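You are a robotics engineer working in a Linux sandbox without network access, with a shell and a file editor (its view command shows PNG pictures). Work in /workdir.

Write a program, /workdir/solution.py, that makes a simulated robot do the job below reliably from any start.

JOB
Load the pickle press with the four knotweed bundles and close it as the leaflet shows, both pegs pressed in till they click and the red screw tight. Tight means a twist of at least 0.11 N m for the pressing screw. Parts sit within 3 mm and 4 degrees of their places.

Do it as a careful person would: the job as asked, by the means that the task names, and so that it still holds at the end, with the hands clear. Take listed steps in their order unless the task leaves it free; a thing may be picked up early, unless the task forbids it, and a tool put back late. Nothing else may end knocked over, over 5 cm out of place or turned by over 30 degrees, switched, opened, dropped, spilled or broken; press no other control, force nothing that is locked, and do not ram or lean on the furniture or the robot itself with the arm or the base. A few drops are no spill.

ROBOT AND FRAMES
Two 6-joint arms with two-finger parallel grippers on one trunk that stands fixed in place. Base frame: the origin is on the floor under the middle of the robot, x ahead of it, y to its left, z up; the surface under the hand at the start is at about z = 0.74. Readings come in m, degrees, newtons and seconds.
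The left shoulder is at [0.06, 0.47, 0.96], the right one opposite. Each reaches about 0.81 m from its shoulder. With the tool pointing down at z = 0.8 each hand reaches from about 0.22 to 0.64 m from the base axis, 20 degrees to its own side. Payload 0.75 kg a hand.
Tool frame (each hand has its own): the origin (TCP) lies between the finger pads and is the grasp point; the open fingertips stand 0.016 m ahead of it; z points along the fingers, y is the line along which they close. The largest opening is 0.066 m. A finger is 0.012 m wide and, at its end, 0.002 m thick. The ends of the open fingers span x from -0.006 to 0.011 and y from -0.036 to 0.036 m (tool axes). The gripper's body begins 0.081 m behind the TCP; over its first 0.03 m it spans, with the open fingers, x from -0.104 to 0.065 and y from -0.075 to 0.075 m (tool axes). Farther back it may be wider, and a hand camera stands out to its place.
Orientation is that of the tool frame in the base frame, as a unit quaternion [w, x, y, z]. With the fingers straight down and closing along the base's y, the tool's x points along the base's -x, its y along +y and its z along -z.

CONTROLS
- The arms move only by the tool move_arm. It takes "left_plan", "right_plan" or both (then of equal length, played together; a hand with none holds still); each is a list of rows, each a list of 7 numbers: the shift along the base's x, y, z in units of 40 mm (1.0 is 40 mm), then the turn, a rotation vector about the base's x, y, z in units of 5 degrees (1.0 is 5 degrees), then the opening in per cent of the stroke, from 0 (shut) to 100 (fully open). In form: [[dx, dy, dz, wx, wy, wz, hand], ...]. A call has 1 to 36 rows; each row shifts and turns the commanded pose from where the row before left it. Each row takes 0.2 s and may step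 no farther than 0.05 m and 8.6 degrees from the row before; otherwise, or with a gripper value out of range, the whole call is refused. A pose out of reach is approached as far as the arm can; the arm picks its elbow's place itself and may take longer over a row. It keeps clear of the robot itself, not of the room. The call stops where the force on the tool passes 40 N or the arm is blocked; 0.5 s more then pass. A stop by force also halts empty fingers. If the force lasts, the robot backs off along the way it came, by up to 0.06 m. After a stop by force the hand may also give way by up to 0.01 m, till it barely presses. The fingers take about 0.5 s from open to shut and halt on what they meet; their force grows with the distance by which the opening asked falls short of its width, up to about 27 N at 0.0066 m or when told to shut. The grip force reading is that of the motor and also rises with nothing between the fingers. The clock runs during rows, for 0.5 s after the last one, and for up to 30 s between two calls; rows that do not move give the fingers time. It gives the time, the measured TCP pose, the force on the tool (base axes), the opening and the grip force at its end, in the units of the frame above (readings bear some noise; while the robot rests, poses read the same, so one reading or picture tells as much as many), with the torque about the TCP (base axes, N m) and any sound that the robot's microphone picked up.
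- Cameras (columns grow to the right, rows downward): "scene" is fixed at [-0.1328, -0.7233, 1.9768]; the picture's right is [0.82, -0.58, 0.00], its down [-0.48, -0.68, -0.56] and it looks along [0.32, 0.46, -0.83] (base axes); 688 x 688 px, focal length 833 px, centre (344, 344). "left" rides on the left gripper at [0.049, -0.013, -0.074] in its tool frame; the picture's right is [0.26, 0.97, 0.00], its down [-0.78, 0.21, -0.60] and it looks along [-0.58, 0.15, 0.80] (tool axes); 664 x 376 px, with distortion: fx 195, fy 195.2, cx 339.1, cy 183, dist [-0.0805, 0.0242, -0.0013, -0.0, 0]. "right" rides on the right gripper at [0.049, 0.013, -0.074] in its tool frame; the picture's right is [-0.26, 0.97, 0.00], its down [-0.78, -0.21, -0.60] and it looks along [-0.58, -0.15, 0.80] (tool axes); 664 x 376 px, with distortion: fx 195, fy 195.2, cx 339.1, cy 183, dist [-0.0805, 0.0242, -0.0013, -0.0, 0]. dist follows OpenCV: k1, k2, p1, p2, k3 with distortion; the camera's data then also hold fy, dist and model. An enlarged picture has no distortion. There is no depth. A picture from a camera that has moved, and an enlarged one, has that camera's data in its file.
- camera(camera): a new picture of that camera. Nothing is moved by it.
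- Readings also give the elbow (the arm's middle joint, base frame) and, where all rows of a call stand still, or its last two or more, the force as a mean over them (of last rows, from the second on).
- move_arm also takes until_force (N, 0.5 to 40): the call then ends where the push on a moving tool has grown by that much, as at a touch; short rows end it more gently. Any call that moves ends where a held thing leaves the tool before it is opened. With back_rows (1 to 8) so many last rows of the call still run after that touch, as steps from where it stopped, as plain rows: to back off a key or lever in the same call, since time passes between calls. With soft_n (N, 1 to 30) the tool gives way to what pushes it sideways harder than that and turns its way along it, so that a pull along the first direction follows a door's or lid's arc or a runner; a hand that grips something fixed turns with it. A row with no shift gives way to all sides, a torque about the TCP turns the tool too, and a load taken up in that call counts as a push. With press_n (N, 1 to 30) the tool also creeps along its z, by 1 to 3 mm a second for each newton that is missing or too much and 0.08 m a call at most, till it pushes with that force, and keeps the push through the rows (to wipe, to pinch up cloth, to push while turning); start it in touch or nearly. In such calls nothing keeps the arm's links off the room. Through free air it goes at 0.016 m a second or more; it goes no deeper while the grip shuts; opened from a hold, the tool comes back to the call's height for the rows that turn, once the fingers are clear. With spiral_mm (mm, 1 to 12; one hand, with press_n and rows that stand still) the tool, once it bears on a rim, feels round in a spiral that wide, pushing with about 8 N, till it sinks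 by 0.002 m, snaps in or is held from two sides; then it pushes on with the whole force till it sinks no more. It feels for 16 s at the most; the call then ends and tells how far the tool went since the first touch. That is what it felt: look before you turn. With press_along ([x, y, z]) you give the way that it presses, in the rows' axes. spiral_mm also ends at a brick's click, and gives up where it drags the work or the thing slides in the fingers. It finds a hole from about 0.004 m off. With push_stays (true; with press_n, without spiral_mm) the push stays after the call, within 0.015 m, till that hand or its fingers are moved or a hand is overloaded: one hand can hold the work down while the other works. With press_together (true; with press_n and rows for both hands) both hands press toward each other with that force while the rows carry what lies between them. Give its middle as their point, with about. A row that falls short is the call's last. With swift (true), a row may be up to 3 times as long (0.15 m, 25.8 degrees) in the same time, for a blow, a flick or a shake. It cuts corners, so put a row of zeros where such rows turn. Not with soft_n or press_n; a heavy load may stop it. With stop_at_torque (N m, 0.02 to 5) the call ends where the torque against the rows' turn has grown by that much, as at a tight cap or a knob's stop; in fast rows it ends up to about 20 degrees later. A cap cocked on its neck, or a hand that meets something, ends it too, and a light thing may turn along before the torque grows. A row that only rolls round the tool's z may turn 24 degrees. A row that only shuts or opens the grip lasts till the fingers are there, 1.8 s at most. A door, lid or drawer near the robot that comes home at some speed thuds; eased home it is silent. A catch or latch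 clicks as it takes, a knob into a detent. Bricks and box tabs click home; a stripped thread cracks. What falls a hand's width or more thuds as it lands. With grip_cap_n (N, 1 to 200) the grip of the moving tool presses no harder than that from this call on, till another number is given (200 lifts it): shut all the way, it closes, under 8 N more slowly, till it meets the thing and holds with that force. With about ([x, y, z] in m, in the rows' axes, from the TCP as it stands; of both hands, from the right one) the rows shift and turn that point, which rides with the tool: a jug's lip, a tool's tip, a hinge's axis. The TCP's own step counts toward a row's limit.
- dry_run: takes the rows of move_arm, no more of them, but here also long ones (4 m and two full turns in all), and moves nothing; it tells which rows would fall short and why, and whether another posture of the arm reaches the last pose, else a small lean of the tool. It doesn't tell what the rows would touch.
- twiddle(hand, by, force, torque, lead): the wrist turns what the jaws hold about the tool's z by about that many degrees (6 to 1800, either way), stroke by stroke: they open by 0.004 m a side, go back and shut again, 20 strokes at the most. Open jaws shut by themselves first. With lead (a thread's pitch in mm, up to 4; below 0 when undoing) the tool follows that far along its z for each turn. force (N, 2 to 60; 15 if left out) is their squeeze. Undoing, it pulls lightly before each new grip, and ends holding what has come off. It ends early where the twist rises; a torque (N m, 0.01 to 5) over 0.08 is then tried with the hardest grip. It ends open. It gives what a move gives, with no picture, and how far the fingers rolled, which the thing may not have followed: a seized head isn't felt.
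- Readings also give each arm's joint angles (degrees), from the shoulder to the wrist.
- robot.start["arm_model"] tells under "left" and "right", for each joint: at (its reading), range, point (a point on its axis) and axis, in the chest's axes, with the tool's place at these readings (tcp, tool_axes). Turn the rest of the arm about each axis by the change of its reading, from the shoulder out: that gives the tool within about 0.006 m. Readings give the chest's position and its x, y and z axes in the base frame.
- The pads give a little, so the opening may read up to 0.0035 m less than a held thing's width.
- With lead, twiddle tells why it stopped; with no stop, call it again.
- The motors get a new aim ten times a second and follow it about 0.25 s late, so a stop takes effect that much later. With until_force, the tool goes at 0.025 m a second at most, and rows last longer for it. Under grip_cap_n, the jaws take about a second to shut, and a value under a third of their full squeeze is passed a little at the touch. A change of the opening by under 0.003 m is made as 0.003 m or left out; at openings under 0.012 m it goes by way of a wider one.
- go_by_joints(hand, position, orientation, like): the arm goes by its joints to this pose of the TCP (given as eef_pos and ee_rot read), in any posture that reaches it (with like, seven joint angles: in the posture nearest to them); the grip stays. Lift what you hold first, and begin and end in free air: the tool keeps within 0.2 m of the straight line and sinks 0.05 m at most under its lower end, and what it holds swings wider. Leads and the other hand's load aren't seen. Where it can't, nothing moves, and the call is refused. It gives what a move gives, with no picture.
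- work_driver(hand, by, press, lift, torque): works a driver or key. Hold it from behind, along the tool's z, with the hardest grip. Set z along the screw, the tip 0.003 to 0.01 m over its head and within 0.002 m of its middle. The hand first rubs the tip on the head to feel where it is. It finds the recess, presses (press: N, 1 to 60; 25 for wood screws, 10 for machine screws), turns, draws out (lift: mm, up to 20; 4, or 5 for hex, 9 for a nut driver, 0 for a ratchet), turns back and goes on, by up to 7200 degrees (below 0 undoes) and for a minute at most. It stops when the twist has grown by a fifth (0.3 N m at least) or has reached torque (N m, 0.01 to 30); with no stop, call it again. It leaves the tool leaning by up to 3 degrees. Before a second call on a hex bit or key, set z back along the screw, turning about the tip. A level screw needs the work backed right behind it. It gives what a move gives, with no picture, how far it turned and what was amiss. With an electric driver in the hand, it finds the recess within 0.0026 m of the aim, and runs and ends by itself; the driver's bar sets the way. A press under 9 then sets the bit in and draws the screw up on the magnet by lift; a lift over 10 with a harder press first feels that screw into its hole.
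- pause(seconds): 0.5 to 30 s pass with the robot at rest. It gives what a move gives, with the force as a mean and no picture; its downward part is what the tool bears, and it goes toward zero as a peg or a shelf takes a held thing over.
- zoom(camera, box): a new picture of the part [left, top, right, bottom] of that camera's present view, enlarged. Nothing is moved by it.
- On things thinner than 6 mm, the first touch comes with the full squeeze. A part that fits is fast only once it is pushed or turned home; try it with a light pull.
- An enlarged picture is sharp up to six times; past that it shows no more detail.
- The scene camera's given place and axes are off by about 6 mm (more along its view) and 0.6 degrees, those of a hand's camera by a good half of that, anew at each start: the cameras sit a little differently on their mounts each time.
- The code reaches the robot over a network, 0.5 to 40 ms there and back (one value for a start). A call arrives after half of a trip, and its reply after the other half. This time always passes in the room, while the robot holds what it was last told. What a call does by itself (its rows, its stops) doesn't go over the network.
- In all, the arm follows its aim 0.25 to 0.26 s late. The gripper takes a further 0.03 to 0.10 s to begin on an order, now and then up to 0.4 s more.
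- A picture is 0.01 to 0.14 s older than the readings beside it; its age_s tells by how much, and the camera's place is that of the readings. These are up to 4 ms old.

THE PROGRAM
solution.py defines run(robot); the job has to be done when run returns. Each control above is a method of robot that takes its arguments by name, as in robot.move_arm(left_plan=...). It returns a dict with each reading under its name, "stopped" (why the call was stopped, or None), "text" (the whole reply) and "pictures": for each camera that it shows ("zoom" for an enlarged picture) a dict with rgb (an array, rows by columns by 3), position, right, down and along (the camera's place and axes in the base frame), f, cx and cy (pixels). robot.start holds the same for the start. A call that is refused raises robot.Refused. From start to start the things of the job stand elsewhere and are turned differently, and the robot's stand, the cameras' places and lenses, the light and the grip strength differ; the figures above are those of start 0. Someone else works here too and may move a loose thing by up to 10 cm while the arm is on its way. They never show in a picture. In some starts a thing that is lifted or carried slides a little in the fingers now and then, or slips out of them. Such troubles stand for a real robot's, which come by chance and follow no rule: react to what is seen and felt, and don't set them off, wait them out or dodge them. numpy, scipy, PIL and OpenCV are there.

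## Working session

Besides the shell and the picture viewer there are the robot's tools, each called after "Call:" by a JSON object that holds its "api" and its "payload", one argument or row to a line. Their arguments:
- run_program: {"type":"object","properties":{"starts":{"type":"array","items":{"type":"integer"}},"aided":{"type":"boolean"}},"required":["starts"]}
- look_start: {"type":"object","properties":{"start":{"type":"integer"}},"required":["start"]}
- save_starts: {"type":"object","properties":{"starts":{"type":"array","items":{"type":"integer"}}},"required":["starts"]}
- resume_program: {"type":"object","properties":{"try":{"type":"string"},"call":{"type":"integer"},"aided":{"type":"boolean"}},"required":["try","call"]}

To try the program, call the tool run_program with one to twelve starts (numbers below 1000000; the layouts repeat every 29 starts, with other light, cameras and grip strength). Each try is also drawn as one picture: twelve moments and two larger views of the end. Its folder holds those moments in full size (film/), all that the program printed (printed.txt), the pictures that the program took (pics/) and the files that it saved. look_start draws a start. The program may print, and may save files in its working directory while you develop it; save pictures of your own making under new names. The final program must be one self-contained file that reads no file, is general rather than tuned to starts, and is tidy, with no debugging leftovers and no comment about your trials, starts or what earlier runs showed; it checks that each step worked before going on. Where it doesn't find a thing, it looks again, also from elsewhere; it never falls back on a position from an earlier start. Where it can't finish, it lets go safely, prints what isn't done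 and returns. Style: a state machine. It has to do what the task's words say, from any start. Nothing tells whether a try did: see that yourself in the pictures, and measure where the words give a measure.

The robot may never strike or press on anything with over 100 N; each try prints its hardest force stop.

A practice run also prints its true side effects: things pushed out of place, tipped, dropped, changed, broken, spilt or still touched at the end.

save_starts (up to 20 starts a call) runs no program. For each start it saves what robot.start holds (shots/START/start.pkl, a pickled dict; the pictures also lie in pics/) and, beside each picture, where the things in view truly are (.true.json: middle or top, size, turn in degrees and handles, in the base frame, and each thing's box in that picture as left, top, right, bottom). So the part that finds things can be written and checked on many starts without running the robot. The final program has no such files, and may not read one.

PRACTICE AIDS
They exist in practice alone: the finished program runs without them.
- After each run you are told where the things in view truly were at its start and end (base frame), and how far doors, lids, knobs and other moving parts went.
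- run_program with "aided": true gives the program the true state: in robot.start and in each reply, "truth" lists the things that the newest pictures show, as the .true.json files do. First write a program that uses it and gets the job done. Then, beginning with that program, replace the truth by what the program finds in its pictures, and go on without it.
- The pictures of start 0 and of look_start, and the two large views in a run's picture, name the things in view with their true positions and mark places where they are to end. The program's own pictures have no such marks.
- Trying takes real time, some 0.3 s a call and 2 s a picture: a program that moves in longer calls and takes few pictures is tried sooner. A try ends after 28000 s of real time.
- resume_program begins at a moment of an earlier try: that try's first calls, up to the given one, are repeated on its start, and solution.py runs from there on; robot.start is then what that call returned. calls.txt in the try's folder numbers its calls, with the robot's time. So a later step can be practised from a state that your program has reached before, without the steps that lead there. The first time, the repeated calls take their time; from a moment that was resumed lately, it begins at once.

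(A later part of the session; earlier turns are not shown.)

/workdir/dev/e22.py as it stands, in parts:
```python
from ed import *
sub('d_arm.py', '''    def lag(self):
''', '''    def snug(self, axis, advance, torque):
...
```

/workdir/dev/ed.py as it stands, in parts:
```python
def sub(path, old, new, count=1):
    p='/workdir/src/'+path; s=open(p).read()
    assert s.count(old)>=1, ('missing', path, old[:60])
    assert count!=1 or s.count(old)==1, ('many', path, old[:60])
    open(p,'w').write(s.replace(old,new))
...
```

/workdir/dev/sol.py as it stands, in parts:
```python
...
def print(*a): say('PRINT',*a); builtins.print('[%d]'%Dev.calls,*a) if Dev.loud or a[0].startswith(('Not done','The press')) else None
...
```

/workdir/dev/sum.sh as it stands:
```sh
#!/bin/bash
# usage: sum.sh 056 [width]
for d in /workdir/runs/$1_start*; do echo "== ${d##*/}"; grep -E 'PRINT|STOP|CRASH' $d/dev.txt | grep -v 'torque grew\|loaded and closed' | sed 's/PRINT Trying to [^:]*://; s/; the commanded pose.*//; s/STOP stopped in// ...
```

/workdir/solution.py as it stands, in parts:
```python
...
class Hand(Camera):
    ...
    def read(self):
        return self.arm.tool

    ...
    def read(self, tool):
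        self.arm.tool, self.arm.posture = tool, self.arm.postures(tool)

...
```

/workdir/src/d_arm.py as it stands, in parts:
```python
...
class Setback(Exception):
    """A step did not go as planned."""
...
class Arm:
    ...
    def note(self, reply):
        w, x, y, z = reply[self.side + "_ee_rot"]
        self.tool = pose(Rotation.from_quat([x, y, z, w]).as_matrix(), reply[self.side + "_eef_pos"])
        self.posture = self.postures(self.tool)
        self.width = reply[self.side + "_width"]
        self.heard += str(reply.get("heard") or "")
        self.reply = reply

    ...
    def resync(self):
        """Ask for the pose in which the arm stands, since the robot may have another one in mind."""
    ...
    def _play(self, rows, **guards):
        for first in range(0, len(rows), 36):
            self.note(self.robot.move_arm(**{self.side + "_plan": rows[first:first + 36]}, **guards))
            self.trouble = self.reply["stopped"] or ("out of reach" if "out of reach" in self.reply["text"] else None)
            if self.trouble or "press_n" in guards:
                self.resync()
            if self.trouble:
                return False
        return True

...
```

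```bash
cd /workdir; cat > dev/e24.py <<'EOF'
from ed import *
sub('d_arm.py', '''            self.note(self.robot.move_arm(**{self.side + "_plan": rows[first:first + 36]}, **guards))
''', '''            try:
                self.note(self.robot.move_arm(**{self.side + "_plan": rows[first:first + 36]}, **guards))
            except self.robot.Refused as refusal:
                self.resync()
                raise Setback(f"a move of the {self.side} arm was refused: {refusal}") from refusal
''')
EOF
cd dev; python3 e24.py; cd ..; python3 dev/build.py final; cp solution.py dev/final_v2.py; python3 -c "import ast;ast.parse(open('solution.py').read())"; head -60 solution.py; grep -nE "open\(|truth|say\(|pickle\.|import " solution.py | head -30
```

```text
"""Loads the pickle press with the four knotweed bundles and closes it.

The order is that of the leaflet: grid, bundles, plate, lid, both pegs, screw. PressJob, at the end, is the state
machine. It rests on a few layers:

  Shape, View, Fit, Sweep   outlines of the things, laid on the edges in a picture
  Arm                       moves for soft, sticky joints
  Hand, Map, Eyes           the things' poses and the cameras' errors, kept in step with one another
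  Grasp, Room, Planner      which hand takes a thing how, and whether by way of the table
  Worker                    finding, taking, carrying and setting down

One hand carries a part while the other watches, so that the part is steered by what both cameras see of it and the tub.
"""

from contextlib import suppress
from copy import copy
from enum import Enum
from functools import cached_property, lru_cache
from itertools import product

import cv2
import numpy as np
from scipy.spatial.transform import Rotation

MM = 0.001
X, Y, UP = np.eye(3)


# ---------------------------------------------------------------- poses

def norm(v):
    return np.sqrt(np.einsum("...i,...i", v, v))


def unit(v):
    v = np.asarray(v, float)
    return v / np.maximum(norm(v), 1e-12)[..., None]


def turn(vector):
    """Rotation matrix of a rotation vector in radians."""
    return cv2.Rodrigues(np.asarray(vector, float).reshape(3, 1))[0]


def turn_vector(rot):
    return Rotation.from_matrix(rot).as_rotvec()


def pose(rot=None, at=(0.0, 0.0, 0.0)):
    out = np.eye(4)
    if rot is not None:
        out[:3, :3] = rot
    out[:3, 3] = at
    return out


def shift(x=0.0, y=0.0, z=0.0):
    """The pose that only shifts, by so many millimetres."""
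    return pose(at=np.array([x, y, z]) * MM)

15:from contextlib import suppress
16:from copy import copy
17:from enum import Enum
18:from functools import cached_property, lru_cache
19:from itertools import product
21:import cv2
22:import numpy as np
23:from scipy.spatial.transform import Rotation
```

Call:
{"api": "run_program", "payload": {
  "starts": [113,114,115,116,117,118,119,120,121,122]
}}

```text
start 113: the program ran to its end; ended at 1492 s after 1096 calls; force stops 0; side effects: none; picture: runs/069_start113/film.png
truly, at the start (base frame, m): pickle press tub middle [0.403, 0.098, 0.773], turned 1.0 degrees; drain grid middle [0.388, 0.262, 0.761], turned -37.0 degrees; knotweed bundle middle [0.338, 0.438, 0.762], turned 2.0 degrees; knotweed bundle middle [0.392, 0.443, 0.762], turned -2.0 degrees; knotweed bundle middle [0.446, 0.439, 0.762], turned 1.0 degrees; knotweed bundle middle [0.552, 0.509, 0.754], turned 37.0 degrees; pressing plate middle [0.388, -0.089, 0.758], turned -1.0 degrees; pickle press lid middle [0.386, -0.209, 0.761], turned -1.0 degrees; locking peg middle [0.562, -0.251, 0.75], turned 54.0 degrees; locking peg middle [0.614, -0.155, 0.75], turned 168.0 degrees; pressing screw middle [0.421, -0.432, 0.753], turned -166.0 degrees; pickle press board middle [0.386, -0.193, 0.754], turned -91.0 degrees; knotweed bundle board middle [0.419, 0.378, 0.744], turned -90.0 degrees; pickle press leaflet middle [0.681, 0.106, 0.873], turned -95.0 degrees
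truly, at the end (base frame, m): pickle press tub middle [0.349, 0.061, 0.773], turned -3.0 degrees; drain grid middle [0.349, 0.062, 0.757], turned -3.0 degrees; knotweed bundle middle [0.407, 0.057, 0.762], turned 179.0 degrees; knotweed bundle middle [0.288, 0.064, 0.762], turned -2.0 degrees; knotweed bundle middle [0.372, 0.062, 0.762], turned 178.0 degrees; knotweed bundle middle [0.326, 0.061, 0.762], turned 177.0 degrees; pressing plate middle [0.349, 0.061, 0.786], turned -3.0 degrees; pickle press lid middle [0.349, 0.061, 0.813], turned -3.0 degrees; locking peg middle [0.445, 0.056, 0.811], turned -92.0 degrees; locking peg middle [0.252, 0.065, 0.812], turned -163.0 degrees; pressing screw middle [0.349, 0.061, 0.821], turned 117.0 degrees; pickle press board middle [0.386, -0.193, 0.754], turned -91.0 degrees
Trying to lay the four bundles on the grid: the bundle does not sit in its place
Trying to lay the four bundles on the grid: the bundle does not sit in its place
Trying to lay the four bundles on the grid: the bundle does not sit in its place
Trying to lay the four bundles on the grid: the bundle does not sit in its place
Trying to press both pegs in till they click: the peg did not click
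The press is loaded and closed, both pegs have clicked and the screw is tight.

start 114: the program ran to its end; ended at 1399 s after 1033 calls; force stops 0; side effects: none; picture: runs/069_start114/film.png
truly, at the start (base frame, m): pickle press tub middle [0.419, 0.112, 0.773], turned -95.0 degrees; drain grid middle [0.484, 0.292, 0.761], turned 178.0 degrees; knotweed bundle middle [0.322, 0.514, 0.76], turned -168.0 degrees; knotweed bundle middle [0.383, 0.443, 0.762], turned -2.0 degrees; knotweed bundle middle [0.437, 0.439, 0.762], turned 1.0 degrees; knotweed bundle middle [0.64, 0.524, 0.754], turned 68.0 degrees; pressing plate middle [0.372, -0.08, 0.758], turned 2.0 degrees; pickle press lid middle [0.376, -0.2, 0.761], turned 2.0 degrees; locking peg middle [0.492, -0.421, 0.75], turned -23.0 degrees; locking peg middle [0.668, -0.151, 0.75], turned -125.0 degrees; pressing screw middle [0.326, -0.424, 0.753], turned 119.0 degrees; pickle press board middle [0.375, -0.184, 0.754], turned -88.0 degrees; knotweed bundle board middle [0.41, 0.378, 0.744], turned -90.0 degrees; pickle press leaflet middle [0.681, 0.153, 0.873], turned -90.0 degrees
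truly, at the end (base frame, m): pickle press tub middle [0.338, 0.071, 0.773], turned 175.0 degrees; drain grid middle [0.337, 0.07, 0.757], turned 175.0 degrees; knotweed bundle middle [0.397, 0.066, 0.762], turned -4.0 degrees; knotweed bundle middle [0.279, 0.076, 0.762], turned -5.0 degrees; knotweed bundle middle [0.36, 0.07, 0.762], turned 176.0 degrees; knotweed bundle middle [0.313, 0.073, 0.762], turned -4.0 degrees; pressing plate middle [0.337, 0.071, 0.786], turned -5.0 degrees; pickle press lid middle [0.338, 0.07, 0.813], turned -5.0 degrees; locking peg middle [0.433, 0.062, 0.812], turned 179.0 degrees; locking peg middle [0.242, 0.079, 0.811], turned -44.0 degrees; pressing screw middle [0.338, 0.07, 0.821], turned -169.0 degrees; pickle press board middle [0.375, -0.184, 0.754], turned -88.0 degrees; knotweed bundle board middle [0.41, 0.378, 0.744], turned -90.0 degrees
Trying to put the grid into the tub: the grid caught on the tub
Trying to lay the four bundles on the grid: the bundle does not sit in its place
Trying to lay the four bundles on the grid: the bundle slipped out of the fingers
Trying to lay the four bundles on the grid: the bundle does not come to its place
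Trying to lay the four bundles on the grid: the bundle does not sit in its place
Trying to press both pegs in till they click: the peg is not where it was
Trying to press both pegs in till they click: the peg slipped out of the fingers
The press is loaded and closed, both pegs have clicked and the screw is tight.

start 115: the program ran to its end; ended at 1291 s after 920 calls; force stops 0; side effects: none; picture: runs/069_start115/film.png
truly, at the start (base frame, m): pickle press tub middle [0.472, 0.084, 0.773], turned 177.0 degrees; drain grid middle [0.475, 0.267, 0.761], turned 0.0 degrees; knotweed bundle middle [0.394, 0.389, 0.762], turned 2.0 degrees; knotweed bundle middle [0.448, 0.394, 0.762], turned -2.0 degrees; knotweed bundle middle [0.502, 0.39, 0.762], turned 1.0 degrees; knotweed bundle middle [0.598, 0.371, 0.76], turned -73.0 degrees; pressing plate middle [0.524, -0.465, 0.755], turned 41.0 degrees; pickle press lid middle [0.46, -0.259, 0.761], turned 0.0 degrees; locking peg middle [0.56, -0.014, 0.75], turned -78.0 degrees; locking peg middle [0.622, -0.313, 0.75], turned -31.0 degrees; pressing screw middle [0.319, -0.46, 0.753], turned 51.0 degrees; pickle press board middle [0.46, -0.243, 0.754], turned -90.0 degrees; knotweed bundle board middle [0.475, 0.329, 0.744], turned -90.0 degrees
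truly, at the end (base frame, m): pickle press tub middle [0.366, 0.037, 0.773], turned 91.0 degrees; drain grid middle [0.366, 0.037, 0.757], turned 91.0 degrees; knotweed bundle middle [0.366, 0.096, 0.762], turned -89.0 degrees; knotweed bundle middle [0.368, -0.023, 0.762], turned 92.0 degrees; knotweed bundle middle [0.367, 0.059, 0.762], turned 91.0 degrees; knotweed bundle middle [0.367, 0.013, 0.762], turned -89.0 degrees; pressing plate middle [0.366, 0.037, 0.786], turned 91.0 degrees; pickle press lid middle [0.367, 0.036, 0.813], turned 91.0 degrees; locking peg middle [0.368, -0.059, 0.811], turned 163.0 degrees; locking peg middle [0.364, 0.132, 0.811], turned -146.0 degrees; pressing screw middle [0.367, 0.036, 0.821], turned 106.0 degrees
Trying to put the grid into the tub: the grid caught on the tub
Trying to put the grid into the tub: the grid caught on the tub
Trying to put the grid into the tub: the grid caught on the tub
Trying to put the grid into the tub: the grid has slid in the fingers
Trying to lay the four bundles on the grid: the bundle does not sit in its place
Trying to lay the four bundles on the grid: the bundle does not sit in its place
Trying to put the lid on: the lid has slid in the fingers
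The press is loaded and closed, both pegs have clicked and the screw is tight.

start 116: the program ran to its end; ended at 1396 s after 971 calls; force stops 0; side effects: none; picture: runs/069_start116/film.png
truly, at the start (base frame, m): pickle press tub middle [0.45, 0.019, 0.773], turned -97.0 degrees; drain grid middle [0.41, 0.216, 0.761], turned 0.0 degrees; knotweed bundle middle [0.353, 0.436, 0.754], turned 104.0 degrees; knotweed bundle middle [0.383, 0.343, 0.762], turned -2.0 degrees; knotweed bundle middle [0.437, 0.339, 0.762], turned 1.0 degrees; knotweed bundle middle [0.602, 0.385, 0.754], turned -86.0 degrees; pressing plate middle [0.424, -0.165, 0.758], turned 1.0 degrees; pickle press lid middle [0.394, -0.314, 0.761], turned 1.0 degrees; locking peg middle [0.408, -0.535, 0.75], turned -67.0 degrees; pressing screw middle [0.674, -0.298, 0.753], turned 145.0 degrees; knotweed bundle board middle [0.41, 0.278, 0.744], turned -90.0 degrees; pickle press leaflet middle [0.677, -0.011, 0.873], turned -87.0 degrees; pickle press board middle [0.394, -0.298, 0.754], turned -89.0 degrees
truly, at the end (base frame, m): pickle press tub middle [0.36, 0.055, 0.773], turned 176.0 degrees; drain grid middle [0.361, 0.056, 0.757], turned 176.0 degrees; knotweed bundle middle [0.421, 0.049, 0.762], turned -5.0 degrees; knotweed bundle middle [0.3, 0.06, 0.762], turned -4.0 degrees; knotweed bundle middle [0.384, 0.054, 0.762], turned 177.0 degrees; knotweed bundle middle [0.338, 0.057, 0.762], turned 175.0 degrees; pressing plate middle [0.36, 0.057, 0.786], turned -5.0 degrees; pickle press lid middle [0.361, 0.055, 0.813], turned 175.0 degrees; locking peg middle [0.265, 0.063, 0.811], turned 77.0 degrees; locking peg middle [0.456, 0.048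, 0.811], turned -147.0 degrees; pressing screw middle [0.361, 0.055, 0.821], turned 116.0 degrees; pickle press board middle [0.395, -0.298, 0.754], turned -89.0 degrees; knotweed bundle board middle [0.41, 0.278, 0.744], turned -90.0 degrees
Trying to lay the four bundles on the grid: the bundle is not where it was
Trying to press both pegs in till they click: the fingers did not close on the peg as they should
The press is loaded and closed, both pegs have clicked and the screw is tight.

start 117: the program ran to its end; ended at 1509 s after 1095 calls; force stops 0; side effects: none; picture: runs/069_start117/film.png
truly, at the start (base frame, m): pickle press tub middle [0.404, -0.026, 0.773], turned -180.0 degrees; drain grid middle [0.378, 0.15, 0.76], turned 117.0 degrees; knotweed bundle middle [0.518, 0.332, 0.759], turned -79.0 degrees; knotweed bundle middle [0.363, 0.35, 0.762], turned 0.0 degrees; knotweed bundle middle [0.417, 0.347, 0.762], turned 3.0 degrees; knotweed bundle middle [0.547, 0.179, 0.754], turned -165.0 degrees; pressing plate middle [0.41, -0.189, 0.758], turned 0.0 degrees; pickle press lid middle [0.41, -0.309, 0.761], turned 0.0 degrees; locking peg middle [0.622, -0.484, 0.75], turned 127.0 degrees; locking peg middle [0.477, -0.515, 0.75], turned 159.0 degrees; pressing screw middle [0.449, -0.441, 0.761], turned -88.0 degrees; knotweed bundle board middle [0.392, 0.286, 0.744], turned -88.0 degrees; pickle press board middle [0.41, -0.293, 0.754], turned -90.0 degrees; pickle press leaflet middle [0.682, 0.005, 0.873], turned -84.0 degrees
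truly, at the end (base frame, m): pickle press tub middle [0.296, 0.041, 0.773], turned 96.0 degrees; drain grid middle [0.295, 0.039, 0.757], turned 96.0 degrees; knotweed bundle middle [0.302, -0.021, 0.762], turned -85.0 degrees; knotweed bundle middle [0.289, 0.101, 0.762], turned -87.0 degrees; knotweed bundle middle [0.298, 0.017, 0.762], turned 94.0 degrees; knotweed bundle middle [0.292, 0.064, 0.762], turned -84.0 degrees; pressing plate middle [0.295, 0.041, 0.786], turned -84.0 degrees; pickle press lid middle [0.296, 0.04, 0.813], turned -85.0 degrees; locking peg middle [0.286, 0.136, 0.811], turned -144.0 degrees; locking peg middle [0.305, -0.055, 0.811], turned -84.0 degrees; pressing screw middle [0.296, 0.04, 0.821], turned 118.0 degrees; knotweed bundle board middle [0.392, 0.285, 0.744], turned -88.0 degrees; pickle press board middle [0.41, -0.293, 0.754], turned -90.0 degrees
Trying to lay the four bundles on the grid: the bundle does not sit in its place
Trying to lay the four bundles on the grid: the bundle does not sit in its place
Trying to lay the four bundles on the grid: the bundle does not sit in its place
Trying to put the plate on the bundles: the plate is not to be made out in the fingers
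The press is loaded and closed, both pegs have clicked and the screw is tight.

start 118: the program ran to its end; ended at 1310 s after 929 calls; force stops 0; side effects: none; picture: runs/069_start118/film.png
truly, at the start (base frame, m): pickle press tub middle [0.407, 0.12, 0.773], turned -167.0 degrees; drain grid middle [0.4, 0.317, 0.761], turned -3.0 degrees; knotweed bundle middle [0.265, 0.496, 0.754], turned -4.0 degrees; knotweed bundle middle [0.38, 0.446, 0.762], turned -5.0 degrees; knotweed bundle middle [0.434, 0.439, 0.762], turned -2.0 degrees; knotweed bundle middle [0.499, 0.471, 0.762], turned -31.0 degrees; pressing plate middle [0.368, -0.062, 0.758], turned 6.0 degrees; pickle press lid middle [0.381, -0.181, 0.761], turned 6.0 degrees; locking peg middle [0.325, -0.315, 0.758], turned 15.0 degrees; locking peg middle [0.483, -0.433, 0.75], turned -67.0 degrees; pressing screw middle [0.337, -0.394, 0.753], turned 48.0 degrees; pickle press board middle [0.379, -0.165, 0.754], turned -84.0 degrees; knotweed bundle board middle [0.404, 0.379, 0.744], turned -93.0 degrees; pickle press leaflet middle [0.682, 0.163, 0.873], turned -92.0 degrees
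truly, at the end (base frame, m): pickle press tub middle [0.402, 0.113, 0.773], turned -166.0 degrees; drain grid middle [0.4, 0.112, 0.757], turned -166.0 degrees; knotweed bundle middle [0.46, 0.128, 0.762], turned -166.0 degrees; knotweed bundle middle [0.343, 0.099, 0.762], turned 14.0 degrees; knotweed bundle middle [0.424, 0.119, 0.762], turned 13.0 degrees; pressing plate middle [0.402, 0.114, 0.786], turned 14.0 degrees; pickle press lid middle [0.402, 0.113, 0.813], turned 13.0 degrees; locking peg middle [0.309, 0.089, 0.811], turned -69.0 degrees; locking peg middle [0.495, 0.136, 0.811], turned 105.0 degrees; pressing screw middle [0.402, 0.113, 0.821], turned 179.0 degrees; pickle press board middle [0.379, -0.165, 0.754], turned -84.0 degrees; knotweed bundle board middle [0.404, 0.379, 0.744], turned -93.0 degrees
Trying to put the grid into the tub: the grid has slid in the fingers
Trying to lay the four bundles on the grid: the bundle slipped out of the fingers
Trying to lay the four bundles on the grid: the bundle does not sit in its place
Trying to put the plate on the bundles: the plate caught on the tub
Trying to put the screw into the lid: the screw slipped out of the fingers
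The press is loaded and closed, both pegs have clicked and the screw is tight.

start 119: the program ran to its end; ended at 1097 s after 799 calls; force stops 0; side effects: none; picture: runs/069_start119/film.png
truly, at the start (base frame, m): pickle press tub middle [0.464, 0.107, 0.773], turned 6.0 degrees; drain grid middle [0.47, 0.318, 0.761], turned -94.0 degrees; knotweed bundle middle [0.329, 0.24, 0.754], turned 157.0 degrees; knotweed bundle middle [0.433, 0.493, 0.762], turned -2.0 degrees; knotweed bundle middle [0.487, 0.489, 0.762], turned 1.0 degrees; knotweed bundle middle [0.587, 0.434, 0.759], turned 66.0 degrees; pressing plate middle [0.476, -0.034, 0.758], turned 2.0 degrees; pickle press lid middle [0.479, -0.154, 0.761], turned 2.0 degrees; locking peg middle [0.318, -0.257, 0.75], turned 142.0 degrees; locking peg middle [0.488, -0.246, 0.758], turned -48.0 degrees; pressing screw middle [0.599, -0.35, 0.753], turned 112.0 degrees; pickle press board middle [0.479, -0.138, 0.754], turned -88.0 degrees; knotweed bundle board middle [0.46, 0.428, 0.744], turned -90.0 degrees; pickle press leaflet middle [0.724, 0.159, 0.873], turned -92.0 degrees
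truly, at the end (base frame, m): pickle press tub middle [0.417, 0.108, 0.773], turned -19.0 degrees; drain grid middle [0.416, 0.108, 0.757], turned -19.0 degrees; knotweed bundle middle [0.475, 0.088, 0.762], turned -19.0 degrees; knotweed bundle middle [0.361, 0.127, 0.762], turned -19.0 degrees; knotweed bundle middle [0.439, 0.101, 0.762], turned 162.0 degrees; knotweed bundle middle [0.396, 0.116, 0.762], turned -18.0 degrees; pressing plate middle [0.417, 0.108, 0.786], turned -19.0 degrees; pickle press lid middle [0.418, 0.108, 0.813], turned -19.0 degrees; locking peg middle [0.508, 0.077, 0.811], turned -120.0 degrees; locking peg middle [0.326, 0.138, 0.811], turned -129.0 degrees; pressing screw middle [0.418, 0.108, 0.821], turned 179.0 degrees
Trying to put the grid into the tub: the grid has slid in the fingers
Trying to put the grid into the tub: the grid has slid in the fingers
Trying to put the grid into the tub: the grid slipped out of the fingers
Trying to put the screw into the lid: the screw has slid in the fingers
The press is loaded and closed, both pegs have clicked and the screw is tight.

start 120: the program ran to its end; ended at 1260 s after 877 calls; force stops 0; side effects: none; picture: runs/069_start120/film.png
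truly, at the start (base frame, m): pickle press tub middle [0.409, 0.067, 0.773], turned -143.0 degrees; drain grid middle [0.391, 0.267, 0.761], turned 0.0 degrees; knotweed bundle middle [0.306, 0.415, 0.762], turned 11.0 degrees; knotweed bundle middle [0.364, 0.394, 0.762], turned -2.0 degrees; knotweed bundle middle [0.418, 0.39, 0.762], turned 1.0 degrees; knotweed bundle middle [0.507, 0.439, 0.761], turned 131.0 degrees; pressing plate middle [0.368, -0.116, 0.758], turned 2.0 degrees; pickle press lid middle [0.387, -0.248, 0.761], turned 3.0 degrees; locking peg middle [0.348, -0.361, 0.758], turned -87.0 degrees; locking peg middle [0.539, -0.077, 0.75], turned -104.0 degrees; pressing screw middle [0.337, -0.459, 0.753], turned 33.0 degrees; knotweed bundle board middle [0.391, 0.329, 0.744], turned -90.0 degrees; pickle press leaflet middle [0.679, 0.041, 0.873], turned -89.0 degrees; pickle press board middle [0.386, -0.232, 0.754], turned -87.0 degrees
truly, at the end (base frame, m): pickle press tub middle [0.34, 0.04, 0.773], turned 178.0 degrees; drain grid middle [0.339, 0.041, 0.757], turned 178.0 degrees; knotweed bundle middle [0.317, 0.042, 0.762], turned -2.0 degrees; knotweed bundle middle [0.4, 0.036, 0.762], turned 178.0 degrees; knotweed bundle middle [0.28, 0.042, 0.762], turned -1.0 degrees; knotweed bundle middle [0.362, 0.039, 0.762], turned -2.0 degrees; pressing plate middle [0.341, 0.041, 0.786], turned -2.0 degrees; pickle press lid middle [0.34, 0.039, 0.813], turned 178.0 degrees; locking peg middle [0.436, 0.036, 0.811], turned -101.0 degrees; locking peg middle [0.243, 0.044, 0.811], turned -143.0 degrees; pressing screw middle [0.34, 0.039, 0.821], turned 109.0 degrees; pickle press board middle [0.386, -0.232, 0.754], turned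 -87.0 degrees; knotweed bundle board middle [0.391, 0.329, 0.744], turned -90.0 degrees
Trying to press both pegs in till they click: the fingers met something on the way to the peg
The press is loaded and closed, both pegs have clicked and the screw is tight.

start 121: the program ran to its end; ended at 1431 s after 994 calls; force stops 0; side effects: none; picture: runs/069_start121/film.png
truly, at the start (base frame, m): pickle press tub middle [0.488, 0.009, 0.773], turned -4.0 degrees; drain grid middle [0.446, 0.193, 0.76], turned 101.0 degrees; knotweed bundle middle [0.396, 0.39, 0.762], turned 5.0 degrees; knotweed bundle middle [0.45, 0.397, 0.762], turned 1.0 degrees; knotweed bundle middle [0.504, 0.396, 0.762], turned 4.0 degrees; knotweed bundle middle [0.598, 0.422, 0.76], turned -70.0 degrees; pressing plate middle [0.425, -0.126, 0.758], turned 177.0 degrees; pickle press lid middle [0.46, -0.25, 0.761], turned -3.0 degrees; locking peg middle [0.565, -0.44, 0.75], turned -51.0 degrees; locking peg middle [0.308, -0.437, 0.75], turned 96.0 degrees; pressing screw middle [0.632, -0.376, 0.753], turned 113.0 degrees; pickle press board middle [0.461, -0.234, 0.754], turned -93.0 degrees; knotweed bundle board middle [0.48, 0.334, 0.744], turned -87.0 degrees
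truly, at the end (base frame, m): pickle press tub middle [0.366, 0.079, 0.773], turned -92.0 degrees; drain grid middle [0.366, 0.079, 0.757], turned 88.0 degrees; knotweed bundle middle [0.369, 0.141, 0.762], turned -92.0 degrees; knotweed bundle middle [0.364, 0.018, 0.762], turned 87.0 degrees; knotweed bundle middle [0.365, 0.056, 0.762], turned -92.0 degrees; pressing plate middle [0.367, 0.079, 0.786], turned 88.0 degrees; pickle press lid middle [0.367, 0.078, 0.813], turned -93.0 degrees; locking peg middle [0.37, 0.175, 0.811], turned -139.0 degrees; locking peg middle [0.362, -0.017, 0.811], turned -178.0 degrees; pressing screw middle [0.367, 0.078, 0.821], turned 124.0 degrees; pickle press board middle [0.461, -0.234, 0.754], turned -93.0 degrees
Trying to put the grid into the tub: the grid caught on the tub
Trying to lay the four bundles on the grid: the bundle does not sit in its place
Trying to lay the four bundles on the grid: the bundle does not sit in its place
Trying to put the screw into the lid: the fingers met something on the way to the screw
The press is loaded and closed, both pegs have clicked and the screw is tight.

start 122: the program ran to its end; ended at 1351 s after 958 calls; force stops 0; side effects: none; picture: runs/069_start122/film.png
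truly, at the start (base frame, m): pickle press tub middle [0.486, 0.07, 0.773], turned -89.0 degrees; drain grid middle [0.46, 0.266, 0.761], turned 0.0 degrees; knotweed bundle middle [0.365, 0.474, 0.759], turned -5.0 degrees; knotweed bundle middle [0.433, 0.393, 0.762], turned -2.0 degrees; knotweed bundle middle [0.487, 0.389, 0.762], turned 1.0 degrees; knotweed bundle middle [0.62, 0.484, 0.754], turned -38.0 degrees; pressing plate middle [0.447, -0.13, 0.758], turned -3.0 degrees; pickle press lid middle [0.44, -0.249, 0.761], turned -3.0 degrees; locking peg middle [0.408, -0.466, 0.75], turned 27.0 degrees; locking peg middle [0.477, -0.376, 0.758], turned 66.0 degrees; pressing screw middle [0.314, -0.37, 0.757], turned 53.0 degrees; pickle press board middle [0.441, -0.233, 0.754], turned -93.0 degrees; knotweed bundle board middle [0.46, 0.328, 0.744], turned -90.0 degrees
truly, at the end (base frame, m): pickle press tub middle [0.347, 0.075, 0.773], turned -92.0 degrees; drain grid middle [0.348, 0.074, 0.757], turned 89.0 degrees; knotweed bundle middle [0.349, 0.134, 0.762], turned -90.0 degrees; knotweed bundle middle [0.346, 0.015, 0.762], turned 90.0 degrees; knotweed bundle middle [0.347, 0.099, 0.762], turned -90.0 degrees; knotweed bundle middle [0.347, 0.051, 0.762], turned -91.0 degrees; pressing plate middle [0.347, 0.076, 0.786], turned -92.0 degrees; pickle press lid middle [0.348, 0.075, 0.813], turned -92.0 degrees; locking peg middle [0.345, -0.021, 0.811], turned -152.0 degrees; locking peg middle [0.35, 0.171, 0.811], turned -126.0 degrees; pressing screw middle [0.348, 0.075, 0.821], turned 123.0 degrees; pickle press board middle [0.442, -0.233, 0.754], turned -93.0 degrees
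Trying to put the grid into the tub: the grid is not where it was
Trying to lay the four bundles on the grid: the bundle does not sit in its place
Trying to lay the four bundles on the grid: the bundle does not sit in its place
Trying to put the lid on: the lid slipped out of the fingers
Trying to put the screw into the lid: the screw has slid in the fingers
The press is loaded and closed, both pegs have clicked and the screw is tight.
```

```bash
cd /workdir; cat > dev/ends.py <<'EOF'
import re,sys,numpy as np
txt=open(sys.argv[1]).read()
for line in txt.strip().split('\n'):
    s,rest=line.split(':',1)
    T=[(n.strip(),np.array(eval(p)),float(y)) for n,p,y in re.findall(r'([a-z ]+) \[?(\[[^\]]+\]) (\S+?)(?:;|$)',rest)]
    tub=[t for t in T if t[0]=='tub'][0]; lid=[t for t in T if t[0]=='lid'][0]
    pegs=[t[1] for t in T if t[0]=='peg']
    c,a=tub[1],np.radians(tub[2]); R=np.array([[np.cos(a),np.sin(a)],[-np.sin(a),np.cos(a)]])
    out=[];worst=0;wa=0
    for n,p,y in T:
        l=R@(p-c)[:2]*1000; dy=(y-tub[2]+90)%180-90
        if n=='b':
            x=min((-60,-23,23,60),key=lambda x:abs(x-l[0])); e=l-[x,0]
            out.append('B%+d(%.1f %.1f %+d)'%(x,*e,dy)); worst=max(worst,np.hypot(*e)); wa=max(wa,abs(dy))
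        elif n in('grid','plate','lid'):
            out.append('%s(%.1f %.1f %+d)'%(n,*l,dy)); worst=max(worst,np.hypot(*l)); wa=max(wa,abs(dy))
    print(s,'worst %.1f mm %d deg'%(worst,wa),' '.join(out))
EOF
cat > dev/e069.txt <<'EOF'
113: tub [0.349, 0.061, 0.773] -3; grid [0.349, 0.062, 0.757] -3; b [0.407, 0.057, 0.762] 179; b [0.288, 0.064, 0.762] -2; b [0.372, 0.062, 0.762] 178; b [0.326, 0.061, 0.762] 177; plate [0.349, 0.061, 0.786] -3; lid [0.349, 0.061, 0.813] -3
114: tub [0.338, 0.071, 0.773] 175; grid [0.337, 0.07, 0.757] 175; b [0.397, 0.066, 0.762] -4; b [0.279, 0.076, 0.762] -5; b [0.36, 0.07, 0.762] 176; b [0.313, 0.073, 0.762] -4; plate [0.337, 0.071, 0.786] -5; lid [0.338, 0.07, 0.813] -5
115: tub [0.366, 0.037, 0.773] 91; grid [0.366, 0.037, 0.757] 91; b [0.366, 0.096, 0.762] -89; b [0.368, -0.023, 0.762] 92; b [0.367, 0.059, 0.762] 91; b [0.367, 0.013, 0.762] -89; plate [0.366, 0.037, 0.786] 91; lid [0.367, 0.036, 0.813] 91
116: tub [0.36, 0.055, 0.773] 176; grid [0.361, 0.056, 0.757] 176; b [0.421, 0.049, 0.762] -5; b [0.3, 0.06, 0.762] -4; b [0.384, 0.054, 0.762] 177; b [0.338, 0.057, 0.762] 175; plate [0.36, 0.057, 0.786] -5; lid [0.361, 0.055, 0.813] 175
117: tub [0.296, 0.041, 0.773] 96; grid [0.295, 0.039, 0.757] 96; b [0.302, -0.021, 0.762] -85; b [0.289, 0.101, 0.762] -87; b [0.298, 0.017, 0.762] 94; b [0.292, 0.064, 0.762] -84; plate [0.295, 0.041, 0.786] -84; lid [0.296, 0.04, 0.813] -85
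118: tub [0.402, 0.113, 0.773] -166; grid [0.4, 0.112, 0.757] -166; b [0.46, 0.128, 0.762] -166; b [0.343, 0.099, 0.762] 14; b [0.424, 0.119, 0.762] 13; plate [0.402, 0.114, 0.786] 14; lid [0.402, 0.113, 0.813] 13
119: tub [0.417, 0.108, 0.773] -19; grid [0.416, 0.108, 0.757] -19; b [0.475, 0.088, 0.762] -19; b [0.361, 0.127, 0.762] -19; b [0.439, 0.101, 0.762] 162; b [0.396, 0.116, 0.762] -18; plate [0.417, 0.108, 0.786] -19; lid [0.418, 0.108, 0.813] -19
120: tub [0.34, 0.04, 0.773] 178; grid [0.339, 0.041, 0.757] 178; b [0.317, 0.042, 0.762] -2; b [0.4, 0.036, 0.762] 178; b [0.28, 0.042, 0.762] -1; b [0.362, 0.039, 0.762] -2; plate [0.341, 0.041, 0.786] -2; lid [0.34, 0.039, 0.813] 178
121: tub [0.366, 0.079, 0.773] -92; grid [0.366, 0.079, 0.757] 88; b [0.369, 0.141, 0.762] -92; b [0.364, 0.018, 0.762] 87; b [0.365, 0.056, 0.762] -92; plate [0.367, 0.079, 0.786] 88; lid [0.367, 0.078, 0.813] -93
122: tub [0.347, 0.075, 0.773] -92; grid [0.348, 0.074, 0.757] 89; b [0.349, 0.134, 0.762] -90; b [0.346, 0.015, 0.762] 90; b [0.347, 0.099, 0.762] -90; b [0.347, 0.051, 0.762] -91; plate [0.347, 0.076, 0.786] -92; lid [0.348, 0.075, 0.813] -92
EOF
python3 dev/ends.py dev/e069.txt; ls runs/069_start113 runs/069_start113/film; tail -5 runs/069_start113/calls.txt | cut -c1-300; grep -ciE "click|snap" runs/069_start1*/calls.txt
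```

```text
113 worst 2.2 mm 2 deg grid(-0.1 1.0 +0) B+60(-1.9 -1.0 +2) B-60(-1.1 -0.2 +1) B+23(-0.1 2.2 +1) B-23(0.0 -1.2 +0) plate(0.0 0.0 +0) lid(0.0 0.0 +0)
114 worst 2.1 mm 1 deg grid(0.9 1.1 +0) B-60(0.8 -0.2 +1) B+60(-0.8 0.2 +0) B-23(1.0 -0.9 +1) B+23(2.1 0.2 +1) plate(1.0 0.1 +0) lid(-0.1 1.0 +0)
115 worst 1.7 mm 1 deg grid(0.0 0.0 +0) B+60(-1.0 -1.0 +0) B-60(-0.0 -1.0 +1) B+23(-1.0 -1.4 +0) B-23(-1.0 -0.6 +0) plate(0.0 0.0 +0) lid(-1.0 -1.0 +0)
116 worst 2.1 mm 1 deg grid(-0.9 -1.1 +0) B-60(-1.3 1.7 -1) B+60(0.2 -0.8 +0) B-23(-1.0 -0.7 +1) B+23(-0.9 -0.5 -1) plate(0.1 -2.0 -1) lid(-1.0 -0.1 -1)
117 worst 2.3 mm 3 deg grid(-1.9 1.2 +0) B-60(-2.3 0.5 -1) B+60(0.4 0.7 -3) B-23(-1.1 0.5 -2) B+23(0.3 1.6 +0) plate(0.1 1.0 +0) lid(-1.0 0.1 -1)
118 worst 2.2 mm 1 deg grid(2.2 0.5 +0) B-60(0.1 -0.5 +0) B+60(0.6 -0.7 +0) B-23(0.2 -0.5 -1) plate(-0.2 -1.0 +0) lid(0.0 0.0 -1)
119 worst 1.4 mm 1 deg grid(-0.9 -0.3 +0) B+60(1.4 -0.0 +0) B-60(0.9 -0.3 +0) B+23(0.1 0.5 +1) B-23(0.5 0.7 +1) plate(0.0 0.0 +0) lid(0.9 0.3 +0)
120 worst 1.9 mm 1 deg grid(1.0 -1.0 +0) B+23(0.1 -1.2 +0) B-60(-0.1 1.9 +0) B+60(0.0 0.1 +1) B-23(1.0 0.2 +0) plate(-1.0 -1.0 +0) lid(-0.0 1.0 +0)
121 worst 2.2 mm 1 deg grid(0.0 0.0 +0) B-60(-2.1 0.8 +0) B+60(1.0 0.1 -1) B+23(0.0 -0.2 +0) plate(-0.0 1.0 +0) lid(1.0 1.0 -1)
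122 worst 1.4 mm 2 deg grid(1.0 1.0 +1) B-60(1.0 -0.1 +2) B+60(-0.0 1.1 +2) B-23(-1.0 -0.8 +2) B+23(1.0 0.8 +1) plate(-1.0 -0.0 +0) lid(-0.0 1.0 +0)
runs/069_start113:
calls.txt
film
film.png
pics
printed.txt
solution.py

runs/069_start113/film:
00_0s.png
01_47s.png
02_105s.png
03_149s.png
04_219s.png
05_358s.png
06_499s.png
07_782s.png
08_917s.png
09_1075s.png
10_1324s.png
11_1492s.png
1092 1485.0 s go_by_joints
1093 1485.0 s zoom
1094 1485.8 s zoom
1095 1487.8 s move_arm
1096 1491.5 s move_arm
runs/069_start113/calls.txt:0
runs/069_start114/calls.txt:0
runs/069_start115/calls.txt:0
runs/069_start116/calls.txt:0
runs/069_start117/calls.txt:0
runs/069_start118/calls.txt:0
runs/069_start119/calls.txt:0
runs/069_start120/calls.txt:0
runs/069_start121/calls.txt:0
runs/069_start122/calls.txt:0
```

View /workdir/runs/069_start113/film.png

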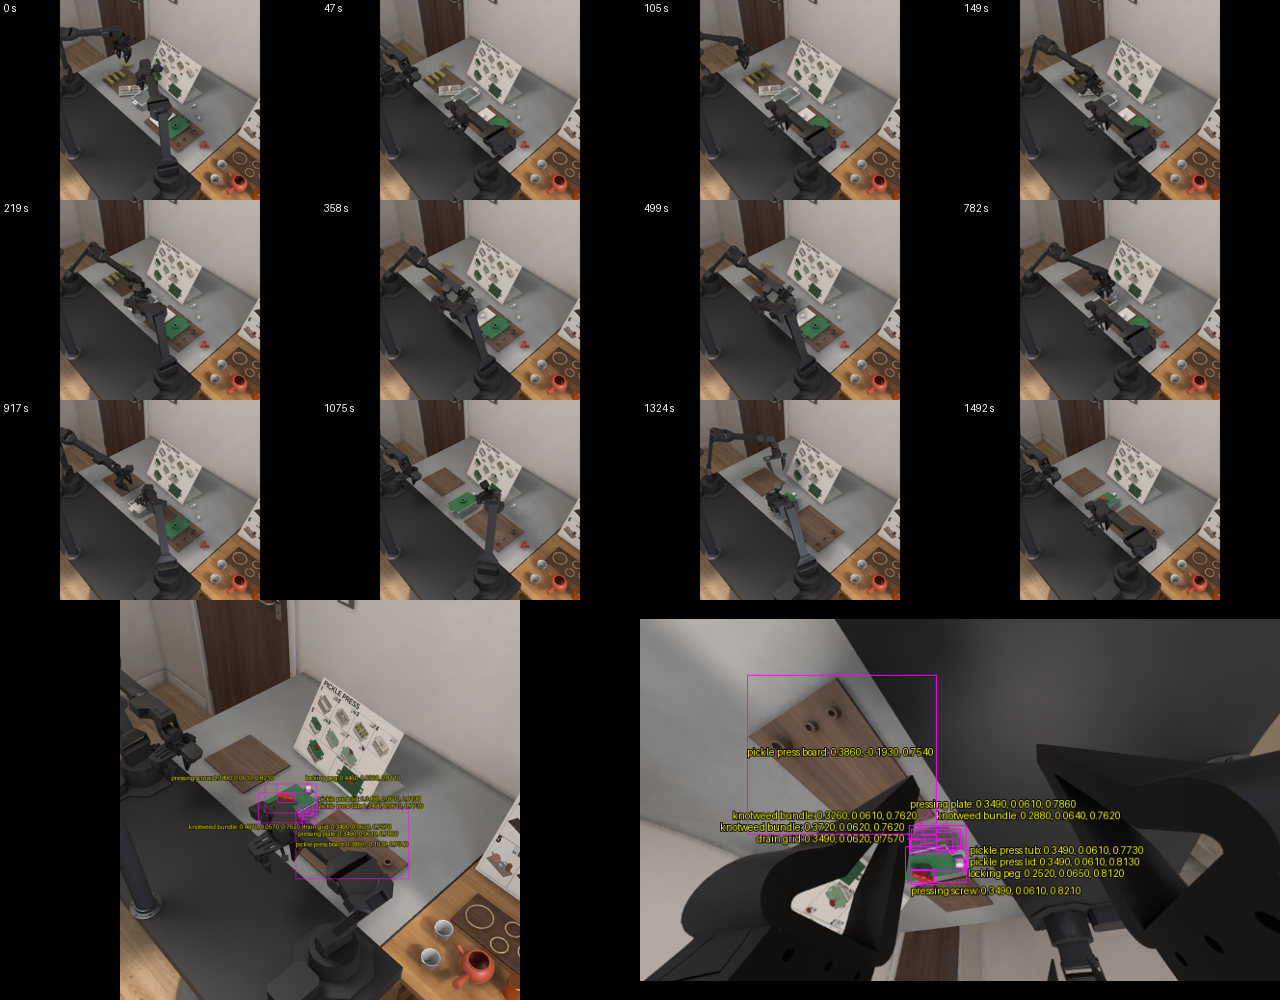

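```bash
cd /workdir; cat runs/069_start113/printed.txt; awk '$2>1030 && $2<1330' runs/069_start113/calls.txt | awk '{printf "%s:%s:%s ", $1,$2,substr($4,1,2)} END{print ""}'; dev/sum.sh 065 | cut -c1-260 | grep -iE "final|ALL" | head -20; grep -hiE "snap|click" runs/065_start111/dev.txt | cut -c1-220 | head
```

```text
Trying to lay the four bundles on the grid: the bundle does not sit in its place
Trying to lay the four bundles on the grid: the bundle does not sit in its place
Trying to lay the four bundles on the grid: the bundle does not sit in its place
Trying to lay the four bundles on the grid: the bundle does not sit in its place
Trying to press both pegs in till they click: the peg did not click
The press is loaded and closed, both pegs have clicked and the screw is tight.
795:1033.0:mo 796:1034.9:mo 797:1034.9:zo 798:1037.2:mo 799:1039.1:mo 800:1039.1:zo 801:1039.2:zo 802:1039.2:zo 803:1039.3:zo 804:1039.4:zo 805:1039.5:zo 806:1041.4:mo 807:1043.4:mo 808:1045.3:mo 809:1045.3:zo 810:1045.4:zo 811:1045.5:zo 812:1045.5:zo 813:1047.5:mo 814:1049.5:mo 815:1049.5:zo 816:1049.5:zo 817:1049.6:zo 818:1049.7:zo 819:1051.3:mo 820:1052.8:mo 821:1054.3:mo 822:1055.8:mo 823:1058.4:mo 824:1060.9:mo 825:1063.4:mo 826:1064.2:go 827:1065.3:mo 828:1067.2:mo 829:1067.3:zo 830:1067.4:zo 831:1067.5:zo 832:1067.6:zo 833:1067.7:zo 834:1068.0:zo 835:1075.0:mo 836:1076.1:mo 837:1082.5:mo 838:1082.5:zo 839:1082.5:zo 840:1083.7:mo 841:1085.9:mo 842:1085.9:zo 843:1087.9:mo 844:1089.4:mo 845:1090.9:mo 846:1090.9:zo 847:1092.1:mo 848:1093.8:mo 849:1093.9:zo 850:1101.9:mo 851:1105.1:mo 852:1105.1:zo 853:1107.1:mo 854:1107.1:zo 855:1108.7:mo 856:1110.2:mo 857:1111.7:mo 858:1113.3:mo 859:1114.4:mo 860:1116.5:mo 861:1118.6:mo 862:1126.6:mo 863:1127.3:mo 864:1127.3:zo 865:1127.4:zo 866:1128.6:mo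 867:1130.7:mo 868:1130.7:zo 869:1132.7:mo 870:1134.2:mo 871:1135.8:mo 872:1135.8:zo 873:1137.0:mo 874:1138.7:mo 875:1138.7:zo 876:1142.4:mo 877:1142.4:zo 878:1150.1:mo 879:1150.1:zo 880:1152.3:mo 881:1154.3:mo 882:1156.4:mo 883:1156.4:zo 884:1156.5:zo 885:1156.5:zo 886:1156.6:zo 887:1156.9:zo 888:1157.2:zo 889:1159.1:mo 890:1161.3:mo 891:1163.4:mo 892:1163.4:zo 893:1163.5:zo 894:1163.5:zo 895:1163.6:zo 896:1163.9:zo 897:1166.1:mo 898:1168.2:mo 899:1170.3:mo 900:1170.3:zo 901:1170.4:zo 902:1170.5:zo 903:1170.8:zo 904:1172.3:mo 905:1173.8:mo 906:1175.4:mo 907:1177.7:mo 908:1177.7:zo 909:1177.8:zo 910:1177.9:zo 911:1178.1:zo 912:1180.1:mo 913:1180.1:zo 914:1180.2:zo 915:1180.2:zo 916:1180.5:zo 917:1182.1:mo 918:1183.6:mo 919:1185.1:mo 920:1186.7:mo 921:1187.4:mo 922:1188.1:go 923:1188.9:go 924:1188.9:zo 925:1188.9:zo 926:1189.0:zo 927:1189.2:zo 928:1189.2:zo 929:1190.9:mo 930:1193.0:mo 931:1193.0:zo 932:1193.2:zo 933:1193.5:zo 934:1194.2:zo 935:1194.6:zo 936:1199.5:mo 937:1202.4:mo 938:1202.4:zo 939:1204.6:mo 940:1205.7:mo 941:1205.7:zo 942:1207.8:mo 943:1209.7:mo 944:1211.2:mo 945:1213.8:mo 946:1216.3:mo 947:1218.8:mo 948:1221.4:mo 949:1224.0:mo 950:1226.5:mo 951:1229.1:mo 952:1231.6:mo 953:1232.4:go 954:1234.5:mo 955:1234.5:zo 956:1234.7:zo 957:1241.5:mo 958:1241.5:zo 959:1242.6:mo 960:1244.1:mo 961:1244.1:zo 962:1246.2:mo 963:1248.3:mo 964:1250.2:mo 965:1252.2:mo 966:1254.1:mo 967:1255.7:mo 968:1257.2:mo 969:1259.7:mo 970:1262.2:mo 971:1264.8:mo 972:1265.5:go 973:1267.5:mo 974:1267.5:zo 975:1273.3:mo 976:1274.5:mo 977:1278.9:mo 978:1278.9:zo 979:1279.0:zo 980:1280.2:mo 981:1282.4:mo 982:1282.4:zo 983:1284.4:mo 984:1286.4:mo 985:1287.9:mo 986:1289.4:mo 987:1289.4:zo 988:1291.0:mo 989:1292.8:mo 990:1292.8:zo 991:1297.1:mo 992:1297.1:zo 993:1305.3:mo 994:1305.4:zo 995:1308.3:mo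 996:1310.2:mo 997:1312.3:mo 998:1312.3:zo 999:1312.5:zo 1000:1312.5:zo 1001:1312.6:zo 1002:1314.8:mo 1003:1317.0:mo 1004:1319.1:mo 1005:1319.1:zo 1006:1319.2:zo 1007:1319.3:zo 1008:1319.4:zo 1009:1321.0:mo 1010:1322.5:mo 1011:1324.0:mo 1012:1325.6:mo 1013:1327.1:mo 1014:1328.6:mo 
[694 954] KEY heard snap
[694 954] SOUND heard: snap
[695 954] CLICK True
[788 1084] SOUND heard: snap
[789 1084] CLICK True
[904 1297] PRINT The press is loaded and closed, both pegs have clicked and the screw is tight.
```

```bash
cd /workdir; for s in 118 121 113 114; do tail -1 runs/069_start$s/calls.txt; ls runs/069_start$s/pics | wc -l; done; ls runs/069_start113/pics | tail -8; cat dev/build.py; sed -n 1,80p dev/devrun.py 2>/dev/null || ls dev | head -100
```

```text
929 1309.6 s move_arm
940
994 1430.6 s move_arm
934
1096 1491.5 s move_arm
1160
1033 1398.5 s move_arm
1070
990_zoom.json
990_zoom.png
991_zoom.json
991_zoom.png
994_zoom.json
994_zoom.png
997_zoom.json
997_zoom.png
import glob,sys
src=''.join(open(f).read() for f in sorted(glob.glob('/workdir/src/?_*.py')))
if 'final' in sys.argv: open('/workdir/solution.py','w').write(src)
else:
    open('/workdir/dev/sol.py','w').write(src+'\n\n'+open('/workdir/dev/hook.py').read())
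    exp=[a for a in sys.argv[1:] if a.endswith('.py')]
    open('/workdir/solution.py','w').write("import sys; sys.path.insert(0,'/workdir/dev')\nfrom sol import *\n"+(open(exp[0]).read() if exp else 'run=dev_run\n'))
__pycache__
base.py
brief.sh
build.py
dev.txt
e069.txt
e10.py
e11.py
e12.py
e13.py
e14.py
e15.py
e16.py
e17.py
e18.py
e19.py
e20.py
e21.py
e22.py
e23.py
e24.py
e5.py
e6.py
e7.py
e8.py
e9.py
e_009_start15.pkl
e_009_start18.pkl
e_009_start4.pkl
ed.py
edata.py
emodel.py
ends.py
eng0.py
ent.py
fin.py
final_safe1.py
final_v2.py
fingerfit.py
fn.sh
hook.py
lag.py
lib0.py
m.png
m1.png
mont.py
od.py
off.py
pic.py
plot.py
rect.py
rel.py
rel2.py
rel3.py
rel4.py
shapefit.py
shapefit2.py
sol.py
src_v1
src_v10
src_v2
src_v3
src_v4
src_v5
src_v6
src_v7
src_v8
src_v9
sum.sh
t1.py
t10.py
t11.py
t12.py
t13.py
t14.py
t15.py
t16.py
t17.py
t18.py
t19.py
t2.py
t20.py
t21.py
t22.py
t23.py
t24.py
t25.py
t26.py
t27.py
t28.py
t29.py
t3.py
t30.py
t31.py
t32.py
t33.py
t34.py
t35.py
t36.py
t4.py
```

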